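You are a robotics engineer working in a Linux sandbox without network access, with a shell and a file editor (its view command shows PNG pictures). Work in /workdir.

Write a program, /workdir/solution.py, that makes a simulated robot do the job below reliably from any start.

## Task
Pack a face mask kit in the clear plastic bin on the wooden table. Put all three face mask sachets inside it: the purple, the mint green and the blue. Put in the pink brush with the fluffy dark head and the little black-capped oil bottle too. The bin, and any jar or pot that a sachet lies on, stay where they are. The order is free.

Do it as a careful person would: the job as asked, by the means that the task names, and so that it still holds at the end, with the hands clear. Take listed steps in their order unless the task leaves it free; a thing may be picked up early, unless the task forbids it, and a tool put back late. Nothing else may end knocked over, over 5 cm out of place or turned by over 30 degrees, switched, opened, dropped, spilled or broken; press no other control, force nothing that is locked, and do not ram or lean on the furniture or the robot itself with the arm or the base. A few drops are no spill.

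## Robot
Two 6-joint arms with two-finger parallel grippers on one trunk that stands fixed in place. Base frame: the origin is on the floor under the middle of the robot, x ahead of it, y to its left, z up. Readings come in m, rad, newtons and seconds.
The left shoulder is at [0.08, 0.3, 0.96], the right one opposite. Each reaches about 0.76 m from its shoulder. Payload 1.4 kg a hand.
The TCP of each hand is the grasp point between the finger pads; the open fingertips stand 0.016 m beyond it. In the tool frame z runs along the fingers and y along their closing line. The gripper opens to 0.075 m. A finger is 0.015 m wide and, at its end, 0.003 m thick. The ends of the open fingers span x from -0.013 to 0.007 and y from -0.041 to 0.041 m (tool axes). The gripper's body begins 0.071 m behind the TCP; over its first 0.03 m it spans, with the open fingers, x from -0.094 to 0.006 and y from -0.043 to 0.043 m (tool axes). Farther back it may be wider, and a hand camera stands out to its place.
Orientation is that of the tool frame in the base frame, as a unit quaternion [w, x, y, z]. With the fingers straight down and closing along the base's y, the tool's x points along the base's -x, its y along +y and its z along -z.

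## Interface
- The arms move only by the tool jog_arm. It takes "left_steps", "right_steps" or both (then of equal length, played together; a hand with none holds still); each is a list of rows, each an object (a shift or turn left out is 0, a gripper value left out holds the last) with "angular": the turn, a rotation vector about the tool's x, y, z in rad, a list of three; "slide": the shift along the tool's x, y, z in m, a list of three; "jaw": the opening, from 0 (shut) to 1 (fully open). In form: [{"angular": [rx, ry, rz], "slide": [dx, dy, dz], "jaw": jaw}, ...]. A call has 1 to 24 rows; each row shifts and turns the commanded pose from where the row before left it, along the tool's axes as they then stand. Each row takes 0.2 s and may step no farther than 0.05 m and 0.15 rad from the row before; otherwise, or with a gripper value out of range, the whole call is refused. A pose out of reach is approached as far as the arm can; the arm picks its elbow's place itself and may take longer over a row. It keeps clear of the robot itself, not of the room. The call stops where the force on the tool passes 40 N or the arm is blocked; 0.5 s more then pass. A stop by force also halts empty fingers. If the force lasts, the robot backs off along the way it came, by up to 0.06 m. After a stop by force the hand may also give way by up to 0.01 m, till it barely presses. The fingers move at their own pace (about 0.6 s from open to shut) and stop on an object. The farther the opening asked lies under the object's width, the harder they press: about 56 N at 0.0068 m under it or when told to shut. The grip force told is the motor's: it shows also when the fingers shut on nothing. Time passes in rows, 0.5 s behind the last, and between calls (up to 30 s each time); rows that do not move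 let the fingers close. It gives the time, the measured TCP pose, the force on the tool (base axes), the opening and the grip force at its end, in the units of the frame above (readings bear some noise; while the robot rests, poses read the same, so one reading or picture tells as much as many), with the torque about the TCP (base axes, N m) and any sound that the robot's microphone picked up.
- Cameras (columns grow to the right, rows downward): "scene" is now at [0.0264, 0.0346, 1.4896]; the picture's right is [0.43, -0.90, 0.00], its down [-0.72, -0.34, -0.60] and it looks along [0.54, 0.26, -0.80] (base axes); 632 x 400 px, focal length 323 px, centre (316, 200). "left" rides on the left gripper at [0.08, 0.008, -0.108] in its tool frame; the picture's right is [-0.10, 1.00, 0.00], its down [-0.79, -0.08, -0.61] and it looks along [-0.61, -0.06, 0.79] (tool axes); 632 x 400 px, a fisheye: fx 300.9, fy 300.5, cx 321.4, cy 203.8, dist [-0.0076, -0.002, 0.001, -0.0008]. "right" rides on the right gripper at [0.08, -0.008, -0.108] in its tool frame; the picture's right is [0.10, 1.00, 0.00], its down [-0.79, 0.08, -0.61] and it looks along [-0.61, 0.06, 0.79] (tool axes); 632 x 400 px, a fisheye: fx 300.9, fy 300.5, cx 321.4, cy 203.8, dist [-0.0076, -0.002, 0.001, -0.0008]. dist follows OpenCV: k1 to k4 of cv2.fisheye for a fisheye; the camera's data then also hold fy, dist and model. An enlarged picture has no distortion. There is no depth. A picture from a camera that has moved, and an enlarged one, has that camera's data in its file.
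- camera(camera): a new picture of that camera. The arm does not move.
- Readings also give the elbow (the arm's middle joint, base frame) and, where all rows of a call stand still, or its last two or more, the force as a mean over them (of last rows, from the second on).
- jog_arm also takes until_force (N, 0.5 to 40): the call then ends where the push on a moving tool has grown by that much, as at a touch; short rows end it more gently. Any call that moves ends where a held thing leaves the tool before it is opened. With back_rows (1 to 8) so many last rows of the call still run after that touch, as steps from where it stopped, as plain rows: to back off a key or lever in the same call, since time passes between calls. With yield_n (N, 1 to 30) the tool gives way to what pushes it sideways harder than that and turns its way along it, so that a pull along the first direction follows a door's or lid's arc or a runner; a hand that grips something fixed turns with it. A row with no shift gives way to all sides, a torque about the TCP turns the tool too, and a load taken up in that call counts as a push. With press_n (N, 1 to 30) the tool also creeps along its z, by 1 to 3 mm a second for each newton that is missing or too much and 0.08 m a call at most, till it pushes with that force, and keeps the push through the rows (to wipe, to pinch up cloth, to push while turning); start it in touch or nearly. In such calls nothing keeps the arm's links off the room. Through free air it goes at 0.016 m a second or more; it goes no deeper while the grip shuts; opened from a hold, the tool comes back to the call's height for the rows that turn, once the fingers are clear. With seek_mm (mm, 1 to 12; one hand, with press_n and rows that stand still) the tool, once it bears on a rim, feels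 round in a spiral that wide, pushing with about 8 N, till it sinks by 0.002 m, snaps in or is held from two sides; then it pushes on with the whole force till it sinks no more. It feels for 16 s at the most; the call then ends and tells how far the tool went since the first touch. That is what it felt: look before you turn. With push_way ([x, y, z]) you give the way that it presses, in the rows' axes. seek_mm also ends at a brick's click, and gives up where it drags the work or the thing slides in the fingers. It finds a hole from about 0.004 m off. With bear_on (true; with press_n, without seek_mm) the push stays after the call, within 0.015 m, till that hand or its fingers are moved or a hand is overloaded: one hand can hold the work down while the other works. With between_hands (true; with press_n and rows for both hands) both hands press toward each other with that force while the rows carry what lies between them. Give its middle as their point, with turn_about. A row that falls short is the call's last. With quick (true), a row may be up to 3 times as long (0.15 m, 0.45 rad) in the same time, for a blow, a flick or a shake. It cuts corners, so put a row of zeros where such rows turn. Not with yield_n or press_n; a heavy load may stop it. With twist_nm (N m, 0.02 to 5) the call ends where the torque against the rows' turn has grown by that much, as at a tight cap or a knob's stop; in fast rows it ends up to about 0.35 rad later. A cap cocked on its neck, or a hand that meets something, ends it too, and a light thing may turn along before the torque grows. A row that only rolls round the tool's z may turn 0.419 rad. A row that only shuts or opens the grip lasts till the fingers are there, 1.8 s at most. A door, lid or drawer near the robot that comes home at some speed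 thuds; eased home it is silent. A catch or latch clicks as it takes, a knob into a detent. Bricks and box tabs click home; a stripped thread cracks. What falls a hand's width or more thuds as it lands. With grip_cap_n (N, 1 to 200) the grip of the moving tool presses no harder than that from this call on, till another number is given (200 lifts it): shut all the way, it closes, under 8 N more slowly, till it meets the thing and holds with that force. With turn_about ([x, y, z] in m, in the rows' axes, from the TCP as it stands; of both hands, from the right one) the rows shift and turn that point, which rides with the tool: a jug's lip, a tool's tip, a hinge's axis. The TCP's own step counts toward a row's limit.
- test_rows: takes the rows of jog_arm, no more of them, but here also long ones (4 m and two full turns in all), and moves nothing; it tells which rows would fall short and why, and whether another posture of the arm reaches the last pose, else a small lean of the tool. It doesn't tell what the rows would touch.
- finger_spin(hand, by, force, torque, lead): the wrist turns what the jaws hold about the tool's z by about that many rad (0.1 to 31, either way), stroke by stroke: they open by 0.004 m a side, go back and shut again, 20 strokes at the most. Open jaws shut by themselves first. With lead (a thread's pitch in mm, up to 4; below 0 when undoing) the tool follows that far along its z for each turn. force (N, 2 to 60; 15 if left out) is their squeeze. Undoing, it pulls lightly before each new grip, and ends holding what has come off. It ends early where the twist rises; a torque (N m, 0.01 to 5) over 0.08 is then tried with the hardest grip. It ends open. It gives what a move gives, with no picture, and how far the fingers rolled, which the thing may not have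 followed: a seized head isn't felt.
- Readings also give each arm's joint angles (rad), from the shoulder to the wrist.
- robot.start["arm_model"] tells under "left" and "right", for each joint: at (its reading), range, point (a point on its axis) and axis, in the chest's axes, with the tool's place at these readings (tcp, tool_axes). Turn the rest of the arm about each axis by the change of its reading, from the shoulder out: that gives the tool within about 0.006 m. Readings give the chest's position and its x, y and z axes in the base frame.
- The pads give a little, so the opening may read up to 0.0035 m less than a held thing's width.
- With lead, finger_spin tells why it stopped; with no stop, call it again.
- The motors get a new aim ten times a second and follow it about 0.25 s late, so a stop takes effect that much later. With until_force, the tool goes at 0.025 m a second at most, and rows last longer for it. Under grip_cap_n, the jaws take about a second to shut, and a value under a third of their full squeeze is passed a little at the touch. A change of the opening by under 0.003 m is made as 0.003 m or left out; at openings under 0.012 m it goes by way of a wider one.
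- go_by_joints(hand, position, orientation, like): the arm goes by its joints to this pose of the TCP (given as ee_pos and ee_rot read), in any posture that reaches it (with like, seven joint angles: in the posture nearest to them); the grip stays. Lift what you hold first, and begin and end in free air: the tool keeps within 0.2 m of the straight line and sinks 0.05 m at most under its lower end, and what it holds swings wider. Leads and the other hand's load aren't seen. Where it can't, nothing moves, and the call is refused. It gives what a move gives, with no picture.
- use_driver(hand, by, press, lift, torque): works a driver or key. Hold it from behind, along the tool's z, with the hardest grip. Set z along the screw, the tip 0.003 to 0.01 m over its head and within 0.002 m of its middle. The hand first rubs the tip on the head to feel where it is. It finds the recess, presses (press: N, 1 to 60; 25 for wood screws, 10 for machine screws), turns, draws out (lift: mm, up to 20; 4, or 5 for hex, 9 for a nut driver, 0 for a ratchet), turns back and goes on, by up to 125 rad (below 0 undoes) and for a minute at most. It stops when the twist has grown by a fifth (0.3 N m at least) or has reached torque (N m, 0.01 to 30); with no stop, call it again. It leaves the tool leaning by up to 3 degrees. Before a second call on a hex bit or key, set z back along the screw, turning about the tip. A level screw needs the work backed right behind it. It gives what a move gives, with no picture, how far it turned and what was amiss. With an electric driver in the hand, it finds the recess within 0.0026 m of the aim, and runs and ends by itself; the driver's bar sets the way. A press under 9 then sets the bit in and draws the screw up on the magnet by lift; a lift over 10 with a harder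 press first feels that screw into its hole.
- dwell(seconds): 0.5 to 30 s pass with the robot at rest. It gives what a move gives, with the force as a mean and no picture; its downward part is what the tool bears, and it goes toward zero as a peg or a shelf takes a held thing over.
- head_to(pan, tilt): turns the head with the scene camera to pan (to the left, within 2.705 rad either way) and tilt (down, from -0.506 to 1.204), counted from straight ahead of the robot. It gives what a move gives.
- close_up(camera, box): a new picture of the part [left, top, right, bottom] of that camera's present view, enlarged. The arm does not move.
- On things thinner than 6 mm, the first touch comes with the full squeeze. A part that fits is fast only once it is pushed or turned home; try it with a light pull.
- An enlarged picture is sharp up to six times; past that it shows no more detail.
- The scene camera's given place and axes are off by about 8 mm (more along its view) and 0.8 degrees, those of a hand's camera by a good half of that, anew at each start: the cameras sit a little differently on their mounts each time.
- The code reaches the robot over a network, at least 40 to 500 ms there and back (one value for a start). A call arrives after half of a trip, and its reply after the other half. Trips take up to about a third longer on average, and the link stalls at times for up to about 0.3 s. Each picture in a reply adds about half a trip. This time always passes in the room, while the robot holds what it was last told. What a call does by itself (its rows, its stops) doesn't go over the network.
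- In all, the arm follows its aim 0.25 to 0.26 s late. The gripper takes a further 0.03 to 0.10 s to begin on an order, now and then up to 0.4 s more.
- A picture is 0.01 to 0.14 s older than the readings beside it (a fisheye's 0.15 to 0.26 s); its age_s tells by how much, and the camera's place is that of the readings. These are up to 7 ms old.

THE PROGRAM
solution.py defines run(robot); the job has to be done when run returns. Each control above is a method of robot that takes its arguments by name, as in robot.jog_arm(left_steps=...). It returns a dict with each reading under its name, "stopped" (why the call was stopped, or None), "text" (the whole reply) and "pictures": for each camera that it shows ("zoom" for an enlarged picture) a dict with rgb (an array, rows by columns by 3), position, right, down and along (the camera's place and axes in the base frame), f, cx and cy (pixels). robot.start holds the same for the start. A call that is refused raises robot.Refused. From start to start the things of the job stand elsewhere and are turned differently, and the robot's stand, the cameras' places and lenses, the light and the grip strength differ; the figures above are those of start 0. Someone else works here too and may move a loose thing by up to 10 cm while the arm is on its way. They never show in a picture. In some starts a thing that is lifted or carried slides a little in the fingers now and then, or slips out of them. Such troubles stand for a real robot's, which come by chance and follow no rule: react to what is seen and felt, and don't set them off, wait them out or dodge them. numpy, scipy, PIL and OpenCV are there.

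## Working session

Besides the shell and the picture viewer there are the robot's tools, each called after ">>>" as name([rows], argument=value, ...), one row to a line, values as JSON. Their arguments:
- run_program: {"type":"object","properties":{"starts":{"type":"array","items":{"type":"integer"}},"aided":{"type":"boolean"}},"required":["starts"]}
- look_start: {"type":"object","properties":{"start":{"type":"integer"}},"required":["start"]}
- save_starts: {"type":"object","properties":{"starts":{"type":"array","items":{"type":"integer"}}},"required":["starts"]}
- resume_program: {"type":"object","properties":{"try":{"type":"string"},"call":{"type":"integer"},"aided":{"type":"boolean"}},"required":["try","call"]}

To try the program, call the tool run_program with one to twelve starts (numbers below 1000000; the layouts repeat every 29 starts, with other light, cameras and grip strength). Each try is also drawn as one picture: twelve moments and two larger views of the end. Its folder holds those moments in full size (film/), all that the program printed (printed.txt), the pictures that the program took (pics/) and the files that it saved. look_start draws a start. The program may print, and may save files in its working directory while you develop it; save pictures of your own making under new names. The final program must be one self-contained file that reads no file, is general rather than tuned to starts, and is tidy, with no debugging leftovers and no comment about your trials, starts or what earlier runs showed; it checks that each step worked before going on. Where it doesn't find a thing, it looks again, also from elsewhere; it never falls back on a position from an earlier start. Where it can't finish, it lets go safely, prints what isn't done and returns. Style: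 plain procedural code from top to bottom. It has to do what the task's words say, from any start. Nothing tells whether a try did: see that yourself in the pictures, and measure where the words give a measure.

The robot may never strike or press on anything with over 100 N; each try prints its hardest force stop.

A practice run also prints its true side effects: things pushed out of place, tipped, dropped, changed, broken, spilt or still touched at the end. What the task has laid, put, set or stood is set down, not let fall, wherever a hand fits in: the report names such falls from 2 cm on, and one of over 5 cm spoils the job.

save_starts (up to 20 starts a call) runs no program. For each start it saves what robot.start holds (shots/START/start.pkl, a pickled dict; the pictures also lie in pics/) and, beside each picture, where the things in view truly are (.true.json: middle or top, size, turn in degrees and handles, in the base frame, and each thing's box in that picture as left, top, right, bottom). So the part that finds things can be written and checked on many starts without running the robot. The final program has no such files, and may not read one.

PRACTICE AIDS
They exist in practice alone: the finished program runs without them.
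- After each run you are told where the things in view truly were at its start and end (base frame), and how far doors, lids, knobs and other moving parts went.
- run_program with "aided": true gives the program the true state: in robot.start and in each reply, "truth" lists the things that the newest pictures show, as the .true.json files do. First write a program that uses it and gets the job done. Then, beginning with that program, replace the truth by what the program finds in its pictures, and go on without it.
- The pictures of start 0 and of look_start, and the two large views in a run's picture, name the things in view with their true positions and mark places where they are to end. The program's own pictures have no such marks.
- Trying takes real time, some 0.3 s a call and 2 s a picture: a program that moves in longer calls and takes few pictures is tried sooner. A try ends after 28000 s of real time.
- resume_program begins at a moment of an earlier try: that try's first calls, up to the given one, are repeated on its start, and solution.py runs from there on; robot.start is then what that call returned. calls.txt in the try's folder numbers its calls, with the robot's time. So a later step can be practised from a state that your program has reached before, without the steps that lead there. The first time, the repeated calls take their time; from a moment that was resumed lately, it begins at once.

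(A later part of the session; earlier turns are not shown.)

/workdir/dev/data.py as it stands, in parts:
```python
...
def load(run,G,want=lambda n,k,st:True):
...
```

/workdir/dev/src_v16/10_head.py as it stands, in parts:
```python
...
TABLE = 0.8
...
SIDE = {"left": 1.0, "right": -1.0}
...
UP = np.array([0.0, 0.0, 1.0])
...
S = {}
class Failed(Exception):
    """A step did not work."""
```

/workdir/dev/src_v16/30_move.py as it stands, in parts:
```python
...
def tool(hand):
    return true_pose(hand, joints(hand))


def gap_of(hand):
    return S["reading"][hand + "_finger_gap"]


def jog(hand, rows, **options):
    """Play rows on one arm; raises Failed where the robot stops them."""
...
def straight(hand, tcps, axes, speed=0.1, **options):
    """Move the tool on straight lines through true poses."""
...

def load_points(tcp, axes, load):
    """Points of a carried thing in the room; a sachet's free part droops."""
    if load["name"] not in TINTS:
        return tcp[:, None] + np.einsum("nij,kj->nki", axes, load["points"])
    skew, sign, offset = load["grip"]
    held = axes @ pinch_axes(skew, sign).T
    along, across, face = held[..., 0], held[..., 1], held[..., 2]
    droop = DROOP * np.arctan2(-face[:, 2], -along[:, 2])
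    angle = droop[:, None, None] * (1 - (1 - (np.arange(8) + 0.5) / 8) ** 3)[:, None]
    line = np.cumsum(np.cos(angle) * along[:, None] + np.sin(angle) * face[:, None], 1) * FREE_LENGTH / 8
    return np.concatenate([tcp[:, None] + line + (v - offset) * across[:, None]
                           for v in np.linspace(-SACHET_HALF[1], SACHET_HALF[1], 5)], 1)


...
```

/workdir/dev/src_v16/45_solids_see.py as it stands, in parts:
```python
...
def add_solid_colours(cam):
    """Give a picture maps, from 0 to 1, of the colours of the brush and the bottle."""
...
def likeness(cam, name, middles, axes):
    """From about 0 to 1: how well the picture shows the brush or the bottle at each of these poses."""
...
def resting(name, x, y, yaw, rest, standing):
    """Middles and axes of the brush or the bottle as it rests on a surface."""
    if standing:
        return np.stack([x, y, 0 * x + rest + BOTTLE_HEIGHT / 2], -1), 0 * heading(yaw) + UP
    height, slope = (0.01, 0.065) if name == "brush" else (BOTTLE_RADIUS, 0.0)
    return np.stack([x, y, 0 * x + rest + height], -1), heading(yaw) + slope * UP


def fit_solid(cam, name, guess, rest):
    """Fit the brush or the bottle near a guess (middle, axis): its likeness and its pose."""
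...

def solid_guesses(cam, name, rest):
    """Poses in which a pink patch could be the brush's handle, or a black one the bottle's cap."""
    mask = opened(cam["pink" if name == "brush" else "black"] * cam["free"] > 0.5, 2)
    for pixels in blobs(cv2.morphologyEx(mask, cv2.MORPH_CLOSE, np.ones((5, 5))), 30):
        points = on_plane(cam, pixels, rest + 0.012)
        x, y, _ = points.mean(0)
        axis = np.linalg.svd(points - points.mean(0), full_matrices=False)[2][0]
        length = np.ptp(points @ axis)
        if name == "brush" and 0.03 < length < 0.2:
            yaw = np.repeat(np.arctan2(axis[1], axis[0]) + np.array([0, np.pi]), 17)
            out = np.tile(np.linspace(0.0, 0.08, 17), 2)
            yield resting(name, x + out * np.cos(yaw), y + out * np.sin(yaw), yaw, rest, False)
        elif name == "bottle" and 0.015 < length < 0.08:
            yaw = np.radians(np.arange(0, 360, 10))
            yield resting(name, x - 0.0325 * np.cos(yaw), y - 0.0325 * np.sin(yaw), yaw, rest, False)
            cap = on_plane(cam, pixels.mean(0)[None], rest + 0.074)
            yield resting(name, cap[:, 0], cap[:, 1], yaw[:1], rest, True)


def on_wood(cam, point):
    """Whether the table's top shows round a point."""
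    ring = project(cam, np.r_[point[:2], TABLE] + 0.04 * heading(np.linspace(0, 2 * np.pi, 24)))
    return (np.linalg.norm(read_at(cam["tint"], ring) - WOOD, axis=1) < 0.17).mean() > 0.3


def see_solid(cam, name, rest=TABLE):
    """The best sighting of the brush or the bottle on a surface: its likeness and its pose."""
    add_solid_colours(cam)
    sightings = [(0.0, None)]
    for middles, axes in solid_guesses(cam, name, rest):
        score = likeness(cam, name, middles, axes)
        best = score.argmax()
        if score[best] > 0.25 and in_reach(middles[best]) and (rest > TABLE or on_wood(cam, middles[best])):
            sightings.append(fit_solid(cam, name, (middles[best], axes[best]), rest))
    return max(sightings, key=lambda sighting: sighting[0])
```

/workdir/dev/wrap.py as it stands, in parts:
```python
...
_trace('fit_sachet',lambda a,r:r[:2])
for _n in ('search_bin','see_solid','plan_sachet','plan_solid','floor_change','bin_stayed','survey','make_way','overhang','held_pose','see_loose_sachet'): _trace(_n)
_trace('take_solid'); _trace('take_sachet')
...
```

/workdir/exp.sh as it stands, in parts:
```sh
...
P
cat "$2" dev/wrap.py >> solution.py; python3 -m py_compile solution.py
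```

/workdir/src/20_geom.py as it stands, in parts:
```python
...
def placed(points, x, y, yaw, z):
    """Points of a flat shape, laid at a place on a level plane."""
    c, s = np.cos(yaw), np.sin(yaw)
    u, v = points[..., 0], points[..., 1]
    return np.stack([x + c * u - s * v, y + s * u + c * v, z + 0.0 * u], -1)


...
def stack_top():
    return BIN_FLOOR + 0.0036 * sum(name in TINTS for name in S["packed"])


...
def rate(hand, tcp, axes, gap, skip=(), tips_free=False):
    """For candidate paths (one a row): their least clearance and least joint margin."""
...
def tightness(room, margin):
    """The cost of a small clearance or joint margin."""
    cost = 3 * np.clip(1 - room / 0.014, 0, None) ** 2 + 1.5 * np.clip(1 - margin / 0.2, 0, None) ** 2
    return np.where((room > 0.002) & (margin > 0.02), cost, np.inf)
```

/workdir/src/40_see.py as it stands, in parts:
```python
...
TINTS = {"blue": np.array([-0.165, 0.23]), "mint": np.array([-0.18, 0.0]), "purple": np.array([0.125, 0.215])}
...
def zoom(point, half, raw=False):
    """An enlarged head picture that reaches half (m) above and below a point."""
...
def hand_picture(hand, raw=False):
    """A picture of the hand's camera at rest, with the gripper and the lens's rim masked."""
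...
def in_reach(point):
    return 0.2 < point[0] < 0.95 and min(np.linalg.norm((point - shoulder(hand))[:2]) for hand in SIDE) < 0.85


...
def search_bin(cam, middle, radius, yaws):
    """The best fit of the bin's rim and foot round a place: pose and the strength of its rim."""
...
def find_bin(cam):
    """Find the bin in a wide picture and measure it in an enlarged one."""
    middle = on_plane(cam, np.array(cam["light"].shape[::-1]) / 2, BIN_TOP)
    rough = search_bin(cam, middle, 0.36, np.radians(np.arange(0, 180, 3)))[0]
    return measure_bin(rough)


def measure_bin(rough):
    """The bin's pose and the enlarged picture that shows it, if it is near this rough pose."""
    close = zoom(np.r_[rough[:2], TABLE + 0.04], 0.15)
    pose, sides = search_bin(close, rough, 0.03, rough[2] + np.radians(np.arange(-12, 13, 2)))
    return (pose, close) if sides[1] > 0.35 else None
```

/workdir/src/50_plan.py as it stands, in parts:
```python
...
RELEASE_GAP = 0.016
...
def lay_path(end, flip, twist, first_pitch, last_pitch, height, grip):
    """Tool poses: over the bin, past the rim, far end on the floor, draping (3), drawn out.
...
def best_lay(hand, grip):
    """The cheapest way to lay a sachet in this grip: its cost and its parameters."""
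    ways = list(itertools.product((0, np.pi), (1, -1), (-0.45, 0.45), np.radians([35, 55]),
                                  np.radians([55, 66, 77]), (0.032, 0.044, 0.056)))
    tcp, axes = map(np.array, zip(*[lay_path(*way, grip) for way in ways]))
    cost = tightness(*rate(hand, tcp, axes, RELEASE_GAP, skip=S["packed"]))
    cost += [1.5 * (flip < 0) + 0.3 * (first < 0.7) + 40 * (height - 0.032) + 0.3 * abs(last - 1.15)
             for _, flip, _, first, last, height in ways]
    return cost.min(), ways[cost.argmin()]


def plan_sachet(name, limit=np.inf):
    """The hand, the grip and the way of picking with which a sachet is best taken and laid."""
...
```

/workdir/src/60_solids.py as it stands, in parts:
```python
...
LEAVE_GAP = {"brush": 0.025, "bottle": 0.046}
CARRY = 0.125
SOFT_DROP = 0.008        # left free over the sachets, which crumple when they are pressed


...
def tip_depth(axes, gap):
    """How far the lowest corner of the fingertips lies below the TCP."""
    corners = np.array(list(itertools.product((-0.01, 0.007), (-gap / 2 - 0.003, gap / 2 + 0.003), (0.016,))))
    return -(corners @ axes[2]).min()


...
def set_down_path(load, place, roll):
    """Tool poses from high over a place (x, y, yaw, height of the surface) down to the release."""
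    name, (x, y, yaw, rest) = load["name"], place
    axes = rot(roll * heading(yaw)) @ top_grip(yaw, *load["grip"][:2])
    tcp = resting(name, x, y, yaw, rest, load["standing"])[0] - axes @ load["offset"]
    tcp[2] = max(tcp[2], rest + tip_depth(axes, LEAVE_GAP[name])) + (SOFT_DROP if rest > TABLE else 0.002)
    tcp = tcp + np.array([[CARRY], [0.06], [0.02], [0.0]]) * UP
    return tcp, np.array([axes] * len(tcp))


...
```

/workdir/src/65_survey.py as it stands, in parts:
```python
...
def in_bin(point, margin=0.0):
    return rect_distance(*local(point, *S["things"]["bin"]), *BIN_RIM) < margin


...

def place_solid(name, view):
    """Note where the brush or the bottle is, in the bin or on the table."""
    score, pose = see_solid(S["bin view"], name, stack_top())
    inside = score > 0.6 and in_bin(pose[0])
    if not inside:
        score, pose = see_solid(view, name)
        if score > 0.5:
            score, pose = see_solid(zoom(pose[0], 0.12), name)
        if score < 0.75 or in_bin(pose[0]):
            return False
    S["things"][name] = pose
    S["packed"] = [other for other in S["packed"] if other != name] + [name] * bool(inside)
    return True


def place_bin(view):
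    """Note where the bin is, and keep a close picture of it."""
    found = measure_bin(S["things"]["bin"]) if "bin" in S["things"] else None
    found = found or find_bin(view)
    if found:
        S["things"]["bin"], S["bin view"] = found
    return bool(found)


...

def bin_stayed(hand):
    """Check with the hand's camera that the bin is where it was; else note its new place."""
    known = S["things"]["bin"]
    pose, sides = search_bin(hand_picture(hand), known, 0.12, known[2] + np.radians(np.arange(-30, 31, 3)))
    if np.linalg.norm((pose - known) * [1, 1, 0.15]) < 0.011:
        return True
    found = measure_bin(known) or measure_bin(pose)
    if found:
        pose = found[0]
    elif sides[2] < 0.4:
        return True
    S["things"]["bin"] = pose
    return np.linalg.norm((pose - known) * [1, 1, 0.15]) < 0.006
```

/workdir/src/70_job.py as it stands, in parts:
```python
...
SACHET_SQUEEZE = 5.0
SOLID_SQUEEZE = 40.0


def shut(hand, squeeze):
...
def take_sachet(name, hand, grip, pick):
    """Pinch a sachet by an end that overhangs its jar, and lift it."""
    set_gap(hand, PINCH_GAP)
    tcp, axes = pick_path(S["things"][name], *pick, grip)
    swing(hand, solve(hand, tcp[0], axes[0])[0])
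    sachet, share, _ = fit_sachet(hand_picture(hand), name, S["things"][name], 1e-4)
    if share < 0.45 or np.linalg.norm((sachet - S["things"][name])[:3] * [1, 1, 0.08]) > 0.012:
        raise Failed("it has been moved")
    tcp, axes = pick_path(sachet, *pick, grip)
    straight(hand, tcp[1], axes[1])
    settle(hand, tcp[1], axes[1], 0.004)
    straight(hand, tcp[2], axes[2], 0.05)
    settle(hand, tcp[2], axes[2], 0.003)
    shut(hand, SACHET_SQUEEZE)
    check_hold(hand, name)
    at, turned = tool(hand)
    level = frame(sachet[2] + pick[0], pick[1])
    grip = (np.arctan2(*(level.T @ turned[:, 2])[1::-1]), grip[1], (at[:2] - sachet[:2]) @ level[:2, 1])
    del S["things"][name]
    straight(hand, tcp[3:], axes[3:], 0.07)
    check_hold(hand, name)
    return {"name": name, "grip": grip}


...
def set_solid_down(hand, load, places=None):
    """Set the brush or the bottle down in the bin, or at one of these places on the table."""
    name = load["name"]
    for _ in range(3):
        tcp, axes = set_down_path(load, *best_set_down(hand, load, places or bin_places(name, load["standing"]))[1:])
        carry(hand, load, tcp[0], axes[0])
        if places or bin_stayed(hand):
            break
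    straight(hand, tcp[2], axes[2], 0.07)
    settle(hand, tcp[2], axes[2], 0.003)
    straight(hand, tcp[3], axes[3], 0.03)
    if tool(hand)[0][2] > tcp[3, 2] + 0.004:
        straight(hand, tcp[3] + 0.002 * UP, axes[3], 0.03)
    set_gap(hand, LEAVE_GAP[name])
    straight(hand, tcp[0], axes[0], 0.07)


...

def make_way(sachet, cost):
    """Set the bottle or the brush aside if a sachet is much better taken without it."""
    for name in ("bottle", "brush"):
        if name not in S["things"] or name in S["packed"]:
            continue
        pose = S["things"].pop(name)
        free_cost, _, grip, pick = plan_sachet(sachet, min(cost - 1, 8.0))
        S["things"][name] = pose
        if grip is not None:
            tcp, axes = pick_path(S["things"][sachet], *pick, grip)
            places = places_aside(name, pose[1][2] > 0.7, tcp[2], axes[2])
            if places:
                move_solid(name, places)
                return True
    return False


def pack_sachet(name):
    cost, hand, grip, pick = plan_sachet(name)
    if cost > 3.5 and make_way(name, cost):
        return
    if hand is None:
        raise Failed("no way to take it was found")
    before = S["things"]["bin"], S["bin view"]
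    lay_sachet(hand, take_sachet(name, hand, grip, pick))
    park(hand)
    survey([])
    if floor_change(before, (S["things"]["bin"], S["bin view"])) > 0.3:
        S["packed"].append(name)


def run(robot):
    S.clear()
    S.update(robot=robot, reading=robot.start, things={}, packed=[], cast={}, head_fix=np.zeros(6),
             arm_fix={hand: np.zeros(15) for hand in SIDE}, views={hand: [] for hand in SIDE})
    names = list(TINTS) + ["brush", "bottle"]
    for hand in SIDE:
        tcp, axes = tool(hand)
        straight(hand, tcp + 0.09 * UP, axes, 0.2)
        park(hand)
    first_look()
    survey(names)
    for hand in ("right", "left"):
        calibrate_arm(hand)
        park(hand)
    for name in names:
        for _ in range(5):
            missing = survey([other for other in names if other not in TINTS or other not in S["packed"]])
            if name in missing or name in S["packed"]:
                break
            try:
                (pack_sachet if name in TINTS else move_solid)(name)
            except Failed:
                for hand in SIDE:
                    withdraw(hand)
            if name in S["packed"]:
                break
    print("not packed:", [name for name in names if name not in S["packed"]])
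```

View /workdir/m.png

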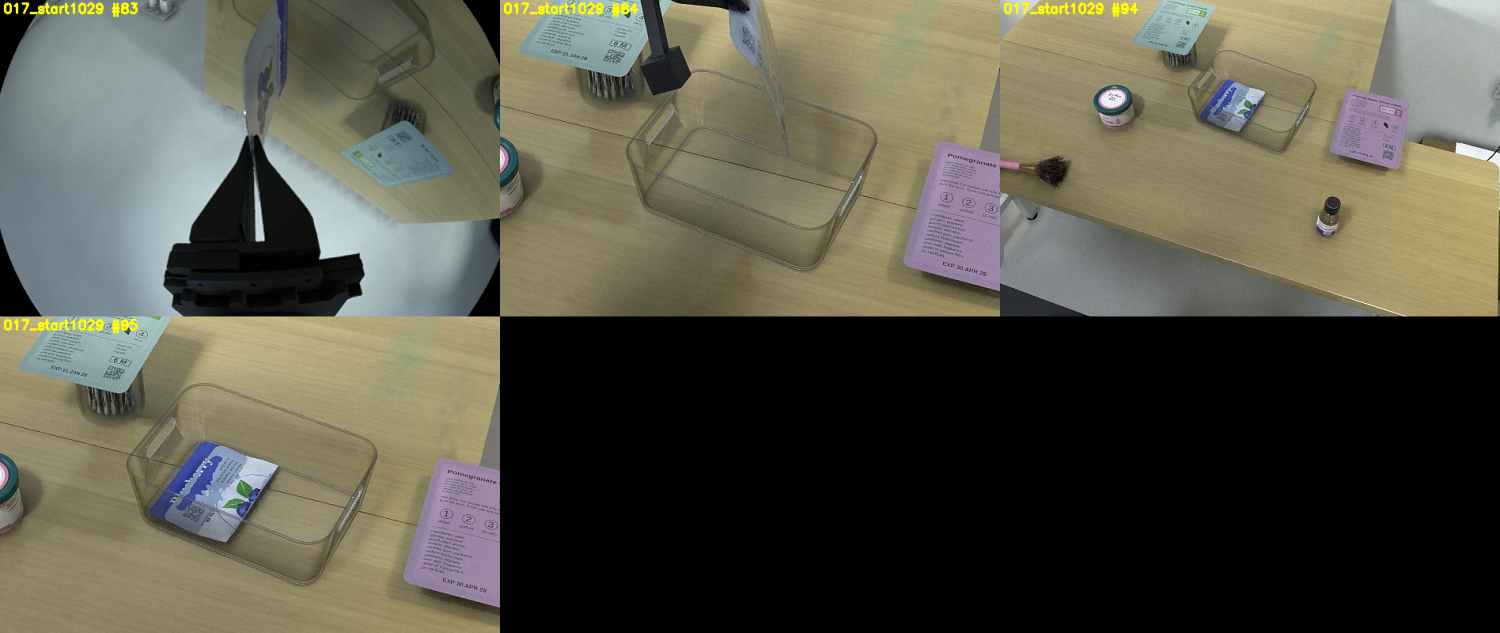

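```bash
cd /workdir && cat > t19.py <<'P'
# the held sachet's centre in the frame of the held end (along, across, face), mm, call by call
import pickle,sys,glob,re,numpy as np
for f in sorted(glob.glob('src/*.py')): exec(open(f).read())
for run in sorted(sum([glob.glob(f'runs/{p}*') for p in sys.argv[1:]],[])):
    T0,L,St=pickle.load(open(run+'/log.pkl','rb')); S.update(St); ref=None; o=[]
    b=[t for n,k,st,r in L for t in r.get('truth',[]) if 'bin' in t['name']][0]
    gauge=np.r_[np.array(re.search(r'search_bin \[\] \(\[(.*?)\]',open(run+'/log.txt').read())[1].split(),float)[:2]-b['centre'][:2],0]
    for n,k,st,r in L:
        if 'left_joint angles' not in r: continue
        S['reading']=r
        h=[h for h in SIDE if 0.0007<gap_of(h)<0.004]
        if not h: ref=None; continue
        p,A=tool(h[0]); c=[t for t in r.get('truth',[]) if 'sachet' in t['name'] and np.linalg.norm(np.array(t['centre'])+gauge-p)<0.09]
        if not c: continue
        t=max(c,key=lambda t:t['centre'][2]); d=(np.array(t['centre'])+gauge-p)@A
        if 'shut' in st:
            along=A.T@[1,0,0]*[1,0,1]; along/=np.linalg.norm(along); across=np.array([along[2],0,-along[0]]); ref=(along,across,d@across)
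            o.append(f'\n{run[5:]} #{n} {h[0][0]} sk{np.degrees(np.arctan2(along[0],along[2])):.0f} p{np.degrees(np.arcsin(abs(A[2,1]))*-1+np.pi/2*0)+90:.0f} ({d@along*1e3:.0f},{d@across*1e3:.0f}):')
        elif ref and p[2]>0.93 or ref and 'take' in st: o.append('%.0f'%((d@ref[1]-ref[2])*1e3))
    print(' '.join(o),end='')
P
python3 t19.py 016 017
```

```text
016_start10 #75 l sk15 p25 (57,2): -1 -1 1 1 2 1 1 1 0 
016_start10 #103 l sk15 p12 (67,-0): -3 -3 0 1 -0 -0 -2 -2 
016_start10 #131 r sk0 p25 (56,14): -1 -1 0 -1 -2 -1 -1 -2 -4 -3
016_start11 #75 l sk16 p13 (62,-10): 1 1 -2 -2 -1 -2 -4 -4 
016_start11 #104 l sk15 p13 (64,-5): -0 -0 3 2 2 3 1 2 2 
016_start11 #134 l sk15 p25 (55,31): -1 -2 2 2 1 -1 -0 -0
016_start12 #74 l sk30 p13 (59,2): -0 -0 1 -1 -1 -1 -1 -1 
016_start12 #100 l sk14 p19 (59,17): 1 1 -2 -2 -2 -2 -2 -2 
016_start12 #128 r sk13 p25 (58,29): -3 -3 -3 -3 -2 -2 7 1
016_start15 #75 l sk16 p19 (62,4): -0 -0 -4 -5 -5 -6 -8 -8 
016_start15 #103 l sk13 p12 (69,-3): -3 -3 0 -1 -0 -1 -1 -1 
016_start15 #133 l sk16 p25 (59,33): -2 -2 -0 -1 -1 -3 -0 -0
016_start19 #76 r sk15 p25 (59,-13): -1 -1 -2 -0 -0 0 1 -0 -1 -1 
016_start19 #106 l sk1 p13 (62,-14): 1 1 -4 -3 -4 -4 -3 
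016_start19 #136 r sk45 p14 (62,-30): 0 0 -5 -4 -4 -6 -6 -5
016_start2 #75 r sk15 p13 (69,-0): -1 -1 1 1 1 0 0 -1 -1 -1 
016_start2 #104 l sk1 p13 (62,3): -1 -1 -0 -1 -2 -2 -1 -1 
016_start2 #132 r sk-1 p26 (57,16): -2 -2 2 -1 -2 -2 -2 -1 -1
016_start3 #74 l sk14 p24 (60,-6): -1 -1 -1 0 1 0 -0 1 
016_start3 #102 l sk-0 p13 (63,-4): -1 -1 0 0 -0 1 1 2 2 1 
016_start3 #132 l sk1 p19 (62,0): -1 -2 -1 -2 -4 -4 -4 -6 -5 -5
016_start4 #75 l sk30 p25 (60,-18): 2 1 5 4 2 2 4 4 5 
016_start4 #108 l sk29 p13 (66,-6): 1 0 2 2 2 2 4 4 
016_start4 #138 r sk0 p19 (56,0): -0 -0 -0 1 -0 1 2 2
016_start5 #74 l sk-1 p19 (58,-18): 1 1 1 1 1 2 1 3 
016_start5 #103 l sk-1 p13 (64,-3): -1 -1 1 2 3 4 4 3 3 
016_start5 #131 l sk0 p24 (61,21): -3 -2 0 3 3 2 0 1
016_start7 #77 l sk15 p19 (63,-18): 1 0 1 -1 -0 0 2 2 
016_start7 #105 l sk1 p13 (64,1): -2 -1 1 -0 -1 -1 1 1 
016_start7 #133 l sk0 p25 (59,17): -2 -2 -1 -1 -1 -1 -0 -1 -0
016_start9 #75 l sk0 p19 (60,-19): -1 -1 -1 -1 -2 -2 -2 -0 -3 
016_start9 #106 l sk0 p13 (59,-5): -4 -4 -2 -1 -1 -1 0 -0 
016_start9 #136 l sk1 p25 (58,15): -4 -4 -5 -4 -4 -3 -4 -4 -2 -2
017_start1029 #78 l sk32 p24 (64,-10): -4 -10 -11 -11 -11 -9 
017_start1029 #107 l sk31 p13 (62,-23): -1 -3 -3 -2 -3 -2 3 
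017_start1029 #162 l sk29 p13 (70,-16): -1 -3 -4 -4 -4 -3 -3 -3
017_start2056 #79 l sk15 p19 (57,-14): -0 0 -1 -0 -2 -0 
017_start2056 #108 l sk16 p25 (54,2): -1 0 -1 -2 -2 -3 -4 
017_start2056 #159 l sk16 p12 (62,-0): -3 -3 -1 -2 -2 -3 -4
017_start2998 #79 l sk15 p13 (61,-16): 1 0 0 -0 0 0 2 
017_start2998 #107 l sk16 p13 (55,2): -2 -6 -7 -6 -5 -5 
017_start2998 #134 l sk15 p25 (56,31): -4 -6 -6 -6 -6 -5 -3
017_start4005 #77 l sk14 p25 (57,-3): 1 -2 -2 0 0 -1 0 
017_start4005 #105 l sk-1 p13 (62,-4): -3 0 0 1 1 1 -1 
017_start4005 #134 l sk0 p19 (65,1): -1 3 2 2 2 1 -2
```

```bash
cd /workdir && python3 - <<'P'
import re
def sub(f,a,b):
    s=open(f).read(); assert a in s,(f,a); open(f,'w').write(s.replace(a,b))
sub('src/50_plan.py','''    ways = list(itertools.product((0, np.pi), (1, -1), (-0.45, 0.45), np.radians([35, 55]),
                                  np.radians([55, 66, 77]), (0.032, 0.044, 0.056)))
    tcp, axes = map(np.array, zip(*[lay_path(*way, grip) for way in ways]))
    cost = tightness(*rate(hand, tcp, axes, RELEASE_GAP, skip=S["packed"]))
    cost += [1.5 * (flip < 0) + 0.3 * (first < 0.7) + 40 * (height - 0.032) + 0.3 * abs(last - 1.15)
             for _, flip, _, first, last, height in ways]
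    return cost.min(), ways[cost.argmin()]
''','''    def cheapest(ways, part):
        tcp, axes = map(np.array, zip(*[lay_path(*way, grip) for way in ways]))
        cost = tightness(*rate(hand, tcp[:, part], axes[:, part], RELEASE_GAP, skip=S["packed"]))
        cost += [1.5 * (flip < 0) + 0.5 * (abs(twist) < 0.6) + 0.3 * (first < 0.7) + 0.3 * abs(last - 1.15)
                 + 40 * (height - 0.032) for _, flip, twist, first, last, height in ways]
        return [(cost[i], ways[i]) for i in np.argsort(cost)]

    drapes = cheapest(list(itertools.product((0, np.pi), (1, -1), [0.75], np.radians([35, 55]),
                                             np.radians([55, 66, 77]), (0.032, 0.044, 0.056))), slice(2, None))
    return cheapest([(*way[:2], twist, *way[3:]) for _, way in drapes[:10] for twist in (-0.75, 0.75, -0.45, 0.45)],
                    slice(None))[0]
''')
sub('src/60_solids.py','''SOFT_DROP = 0.008        # left free over the sachets, which crumple when they are pressed
''','''TIP_ROOM = 0.008         # between the fingertips and the sachets, which crumple when they are pressed
''')
sub('src/60_solids.py','''    tcp[2] = max(tcp[2], rest + tip_depth(axes, LEAVE_GAP[name])) + (SOFT_DROP if rest > TABLE else 0.002)
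''','''    tcp[2] = max(tcp[2] - 0.001, rest + tip_depth(axes, LEAVE_GAP[name]) + (TIP_ROOM if rest > TABLE else 0.002))
''')
sub('src/30_move.py','''def load_points(''','''def creep_down(hand, height):
    """Sink to a height in short steps; end early where the soft arm stalls on something near it."""
    stall = 0.0
    for _ in range(15):
        tcp, axes = tool(hand)
        left = tcp[2] - height
        if left < 0.001 or (stall > 0.0035 and left < 0.008) or stall > 0.007:
            break
        step = np.clip(0.4 * left, 0.0015, 0.005)
        jog(hand, [{"slide": (-step * axes[2]).tolist()}])
        stall = max(0.0, stall + step - (tcp[2] - tool(hand)[0][2])) if left < 0.014 else 0.0


def load_points(''')
sub('src/70_job.py','''    straight(hand, tcp[3], axes[3], 0.03)
    if tool(hand)[0][2] > tcp[3, 2] + 0.004:
        straight(hand, tcp[3] + 0.002 * UP, axes[3], 0.03)
''','''    creep_down(hand, tcp[3, 2])
''')
sub('src/70_job.py','''    cost, hand, grip, pick = plan_sachet(name)
    if cost > 3.5 and make_way(name, cost):
        return
    if hand is None:
''','''    _, hand, grip, pick = plan_sachet(name, EASY)
    if hand is None:
        if make_way(name):
            return
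        _, hand, grip, pick = plan_sachet(name)
    if hand is None:
''')
sub('src/70_job.py','def make_way(sachet, cost):','def make_way(sachet):')
sub('src/70_job.py','free_cost, _, grip, pick = plan_sachet(sachet, min(cost - 1, 8.0))','_, _, grip, pick = plan_sachet(sachet, EASY)')
sub('src/70_job.py','''SOLID_SQUEEZE = 40.0
''','''SOLID_SQUEEZE = 40.0
EASY = 3.6               # a plan that costs more is cramped
''')
sub('src/45_solids_see.py','''def see_solid(cam, name, rest=TABLE):
    """The best sighting of the brush or the bottle on a surface: its likeness and its pose."""
    add_solid_colours(cam)
    sightings = [(0.0, None)]
    for middles, axes in solid_guesses(cam, name, rest):
        score = likeness(cam, name, middles, axes)
        best = score.argmax()
        if score[best] > 0.25 and in_reach(middles[best]) and (rest > TABLE or on_wood(cam, middles[best])):
            sightings.append(fit_solid(cam, name, (middles[best], axes[best]), rest))
    return max(sightings, key=lambda sighting: sighting[0])
''','''def see_on_table(cam, name):
    """The best sighting of the brush or the bottle on the table: its likeness and its pose."""
    add_solid_colours(cam)
    sightings = [(0.0, None)]
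    for middles, axes in solid_guesses(cam, name, TABLE):
        score = likeness(cam, name, middles, axes)
        best = score.argmax()
        if score[best] > 0.25 and in_reach(middles[best]) and on_wood(cam, middles[best]):
            sightings.append(fit_solid(cam, name, (middles[best], axes[best]), TABLE))
    return max(sightings, key=lambda sighting: sighting[0])


def see_in_bin(cam, name):
    """The best sighting of the brush or the bottle in the bin: its likeness and its pose."""
    add_solid_colours(cam)
    half = 0.04 if name == "brush" else 0.085
    grid = np.dstack(np.meshgrid(np.arange(-half, half, 0.004), np.arange(-0.06, 0.06, 0.004))).reshape(-1, 2)
    x, y, _ = placed(grid, *S["things"]["bin"], 0).T
    ways = [(yaw, False) for yaw in np.radians(range(0, 360, 6))] + [(0.0, True)] * (name == "bottle")
    sightings = []
    for yaw, standing in ways:
        middles, axes = resting(name, x, y, 0 * x + yaw, stack_top(), standing)
        score = likeness(cam, name, middles, axes)
        sightings.append((score.max(), (middles[score.argmax()], axes[score.argmax()])))
    return fit_solid(cam, name, max(sightings, key=lambda sighting: sighting[0])[1], stack_top())
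''')
sub('src/45_solids_see.py','def solid_guesses(cam, name, rest):','def solid_guesses(cam, name):')
s=open('src/45_solids_see.py').read()
i,j=s.index('def solid_guesses'),s.index('def on_wood')
s=s[:i]+re.sub(r'\brest\b','TABLE',s[i:j])+s[j:].replace('solid_guesses(cam, name, TABLE)','solid_guesses(cam, name)')
open('src/45_solids_see.py','w').write(s)
s=open('src/65_survey.py').read()
i,j=s.index('def place_solid'),s.index('def place_bin')
s=s[:i]+'''def place_solid(name, view):
    """Note where the brush or the bottle is, on the table or in the bin."""
    score, pose = see_on_table(view, name)
    if 0.5 < score < 0.88:
        score, pose = see_on_table(zoom(pose[0], 0.12), name)
    if score > 0.75 and not in_bin(pose[0]):
        S["things"][name] = pose
        S["packed"].discard(name)
        return True
    if name in S["released"]:
        score, pose = see_in_bin(S["bin view"], name)
        if score > 0.55:
            S["things"][name] = pose
            S["packed"].add(name)
    return name in S["packed"]


'''+s[j:]
i=s.index('def bin_stayed')
s=s[:i]+'''def bin_stayed(hand):
    """With a hand over the bin, check that the bin is where it was; else note its new place."""
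    known = S["things"]["bin"]
    found = measure_bin(known)
    if not found:
        pose, sides = search_bin(hand_picture(hand), known, 0.12, known[2] + np.radians(np.arange(-30, 31, 3)))
        if np.linalg.norm((pose - known) * [1, 1, 0.15]) < 0.011:
            return True
        found = measure_bin(pose) or find_bin(zoom(np.r_[known[:2], TABLE], 0.28))
    if not found:
        raise Failed("the bin is out of sight")
    S["things"]["bin"] = found[0]
    return np.linalg.norm((found[0] - known) * [1, 1, 0.15]) < 0.004


'''
open('src/65_survey.py','w').write(s)
sub('src/70_job.py','S["packed"].append(name)','S["packed"].add(name)')
sub('src/70_job.py','packed=[], cast','packed=set(), released=set(), cast')
sub('src/70_job.py','''    del S["things"][name]
    straight(hand, tcp[4]''','''    del S["things"][name]
    S["released"].add(name)
    straight(hand, tcp[4]''')
sub('dev/wrap.py',"'see_solid'","'see_on_table','see_in_bin','best_lay_'")
P
cat > t20.py <<'P'
import glob,sys,time
for f in sorted(glob.glob('src/*.py')): exec(open(f).read())
sys.path.insert(0,'dev'); from data import load
np.set_printoptions(precision=0,suppress=True,linewidth=200)
for run in sorted(sum([glob.glob(f'runs/{p}*') for p in sys.argv[1:]],[])):
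  run=run[5:]; o=[]
  for n,kind,st,f,cam,T in load(run,globals(),lambda n,k,st:n>140 and 'measure_bin' in st and 'stayed' not in st):
    S['packed']=set(TINTS); b=[t for t in T if 'bin' in t['name']][0]['centre']
    for name in('brush','bottle'):
        t=[t for t in T if name in t['name'] and np.linalg.norm(np.array(t['centre'])-b)<0.1]
        t0=time.time(); sc,p=see_in_bin(cam,name)
        o.append(f'{name[:2]}'+('%.2f/%.0f'%(sc,np.linalg.norm(p[0][:2]-t[0]['centre'][:2]-S['things']['bin'][:2]+b[:2])*1e3) if t else '(%.2f)'%sc))
  print(run,' '.join(o[-10:]),'%.1fs'%(time.time()-t0 if o else 0))
P
OMP_NUM_THREADS=1 python3 t20.py 016 017; sed -i 's/packed=\[\]/packed=set()/; s/S\[.packed.\].append(n)/S["packed"].add(n)/' t8.py; OMP_NUM_THREADS=1 timeout 400 python3 t8.py | cut -c1-175 | head -12
```

```text
016_start10 br(0.07) bo(0.37) br0.98/7 bo(0.59) br0.93/6 bo0.55/4 1.0s
016_start11 br(0.05) bo(0.30) br(0.05) bo(0.31) br(0.05) bo(0.31) br(0.06) bo(0.31) br(0.13) bo0.67/1 0.9s
016_start12 br(0.05) bo(0.33) br0.99/5 bo(0.57) br0.97/13 bo(0.49) br0.99/17 bo(0.51) br0.99/11 bo(0.57) 0.9s
016_start15 br(0.28) bo(0.32) br1.00/17 bo(0.39) br0.93/7 bo0.74/10 1.0s
016_start19 br(0.06) bo(0.48) br(0.07) bo(0.47) br(0.08) bo(0.47) br(0.08) bo(0.48) br(0.07) bo(0.47) 0.9s
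016_start2 br(0.29) bo(0.29) br(0.29) bo(0.29) br(0.29) bo(0.30) br(0.29) bo(0.29) br(0.28) bo0.76/53 1.0s
016_start3 br(0.25) bo(0.43) br0.89/15 bo(0.58) br0.90/2 bo0.65/26 0.7s
016_start4 br(0.07) bo(0.35) br0.98/7 bo(0.44) br0.94/8 bo0.80/7 0.8s
016_start5 br(0.13) bo(0.30) br(0.12) bo(0.30) br(0.13) bo(0.29) br(0.12) bo(0.30) br(0.17) bo0.69/60 0.9s
016_start7 br(0.05) bo(0.47) br0.97/4 bo(0.47) br0.97/4 bo(0.45) br0.97/4 bo(0.45) br0.97/4 bo(0.44) 1.0s
016_start8  0.0s
016_start9 br(0.07) bo(0.37) br(0.07) bo(0.36) br(0.07) bo(0.36) br(0.06) bo(0.35) br(0.18) bo0.86/11 0.6s
017_start1029 br(0.08) bo(0.53) br(0.09) bo(0.53) br1.00/5 bo(0.47) br0.99/5 bo(0.45) br0.95/13 bo0.70/61 0.9s
017_start2056 br(0.06) bo(0.39) br(0.05) bo(0.39) br1.00/5 bo(0.42) br0.99/5 bo(0.43) br0.96/10 bo0.64/5 0.9s
017_start2998 br(0.06) bo(0.31) br(0.06) bo(0.30) br0.99/1 bo(0.46) br0.98/1 bo(0.46) br0.88/9 bo0.71/13 0.8s
017_start4005 br(0.23) bo(0.37) br(0.23) bo(0.37) br0.91/7 bo(0.54) br0.90/6 bo(0.53) br0.92/6 bo0.68/2 0.8s
 0 | l 0.3+0.5 sk-15 s1 o0 p19 f1 t-0.75 55>77 h44 | l 0.0+0.5 sk0 s1 o0 p13 f1 t-0.75 55>77 h44 | l 0.5+0.8 sk0 s1 o-15 p25 f1 t-0.75 55>77 h44 7.7s
 1 | l 1.1+0.6 sk30 s-1 o-15 p25 f1 t0.75 55>77 h44 | l 0.6+0.5 sk30 s-1 o0 p13 f1 t0.75 55>77 h44 | r 1.9+5.2 sk45 s-1 o-30 p19 f-1 t-0.45 35>66 h56 17.4s
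 2 | r 0.1+0.5 sk15 s-1 o0 p13 f1 t0.75 55>77 h44 | l 0.0+0.5 sk0 s1 o0 p13 f1 t-0.75 55>77 h44 | r 0.5+2.3 sk0 s1 o-15 p25 f-1 t0.75 55>77 h44 8.4s
 3 | l 0.5+0.5 sk15 s-1 o0 p25 f1 t0.75 55>77 h44 | l 0.0+0.6 sk0 s-1 o0 p13 f1 t0.75 55>77 h44 | l 0.8+2.2 sk0 s1 o0 p19 f-1 t0.75 55>77 h44 7.1s
 4 | l 1.4+0.6 sk30 s-1 o-15 p25 f1 t0.75 55>77 h44 | l 0.6+0.5 sk30 s-1 o0 p13 f1 t0.75 55>77 h44 | r 0.9+1.4 sk0 s1 o0 p19 f1 t-0.75 35>55 h56 12.0s
 5 | l 0.4+0.6 sk-15 s1 o-15 p19 f1 t0.75 55>77 h44 | l 0.1+0.5 sk0 s1 o0 p13 f1 t0.75 55>77 h44 | l 0.5+0.8 sk0 s1 o-15 p25 f1 t0.75 55>77 h44 8.7s
 6 | l 0.6+0.5 sk0 s1 o15 p25 f1 t-0.75 55>77 h44 | l 0.0+0.5 sk0 s1 o0 p13 f1 t-0.75 55>77 h44 | r 0.5+0.8 sk0 s1 o-15 p25 f1 t0.75 55>77 h44 7.5s
 7 | l 1.3+0.5 sk0 s1 o15 p31 f1 t-0.75 55>77 h44 | l 0.0+0.5 sk0 s1 o0 p13 f1 t-0.75 55>77 h44 | l 0.5+0.8 sk0 s1 o-15 p25 f1 t-0.75 55>77 h44 8.1s
 8 | l 0.4+0.5 sk15 s-1 o15 p19 f1 t-0.75 55>77 h44 | l 0.1+0.5 sk15 s-1 o0 p13 f1 t-0.75 55>77 h44 | l 0.8+0.8 sk0 s1 o0 p19 f1 t0.75 35>77 h44 9.7s
 9 | l 0.2+0.5 sk0 s1 o15 p19 f1 t0.75 55>77 h44 | l 0.1+0.5 sk0 s1 o15 p13 f1 t0.75 55>77 h44 | l 0.5+1.1 sk0 s1 o-15 p25 f1 t0.75 35>77 h44 7.3s
10 | l 0.5+0.6 sk0 s1 o15 p25 f1 t-0.75 55>77 h44 | l 0.1+0.5 sk-15 s1 o0 p13 f1 t-0.75 55>77 h44 | r 0.5+1.1 sk0 s1 o-15 p25 f1 t0.75 35>77 h44 10.8s
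11 | l 0.0+0.8 sk0 s-1 o0 p13 f1 t0.75 55>77 h44 | l 0.0+0.6 sk0 s-1 o0 p13 f1 t0.75 55>77 h44 | l 1.1+0.6 sk-15 s1 o-30 p25 f1 t-0.75 55>77 h44 8.4s
```

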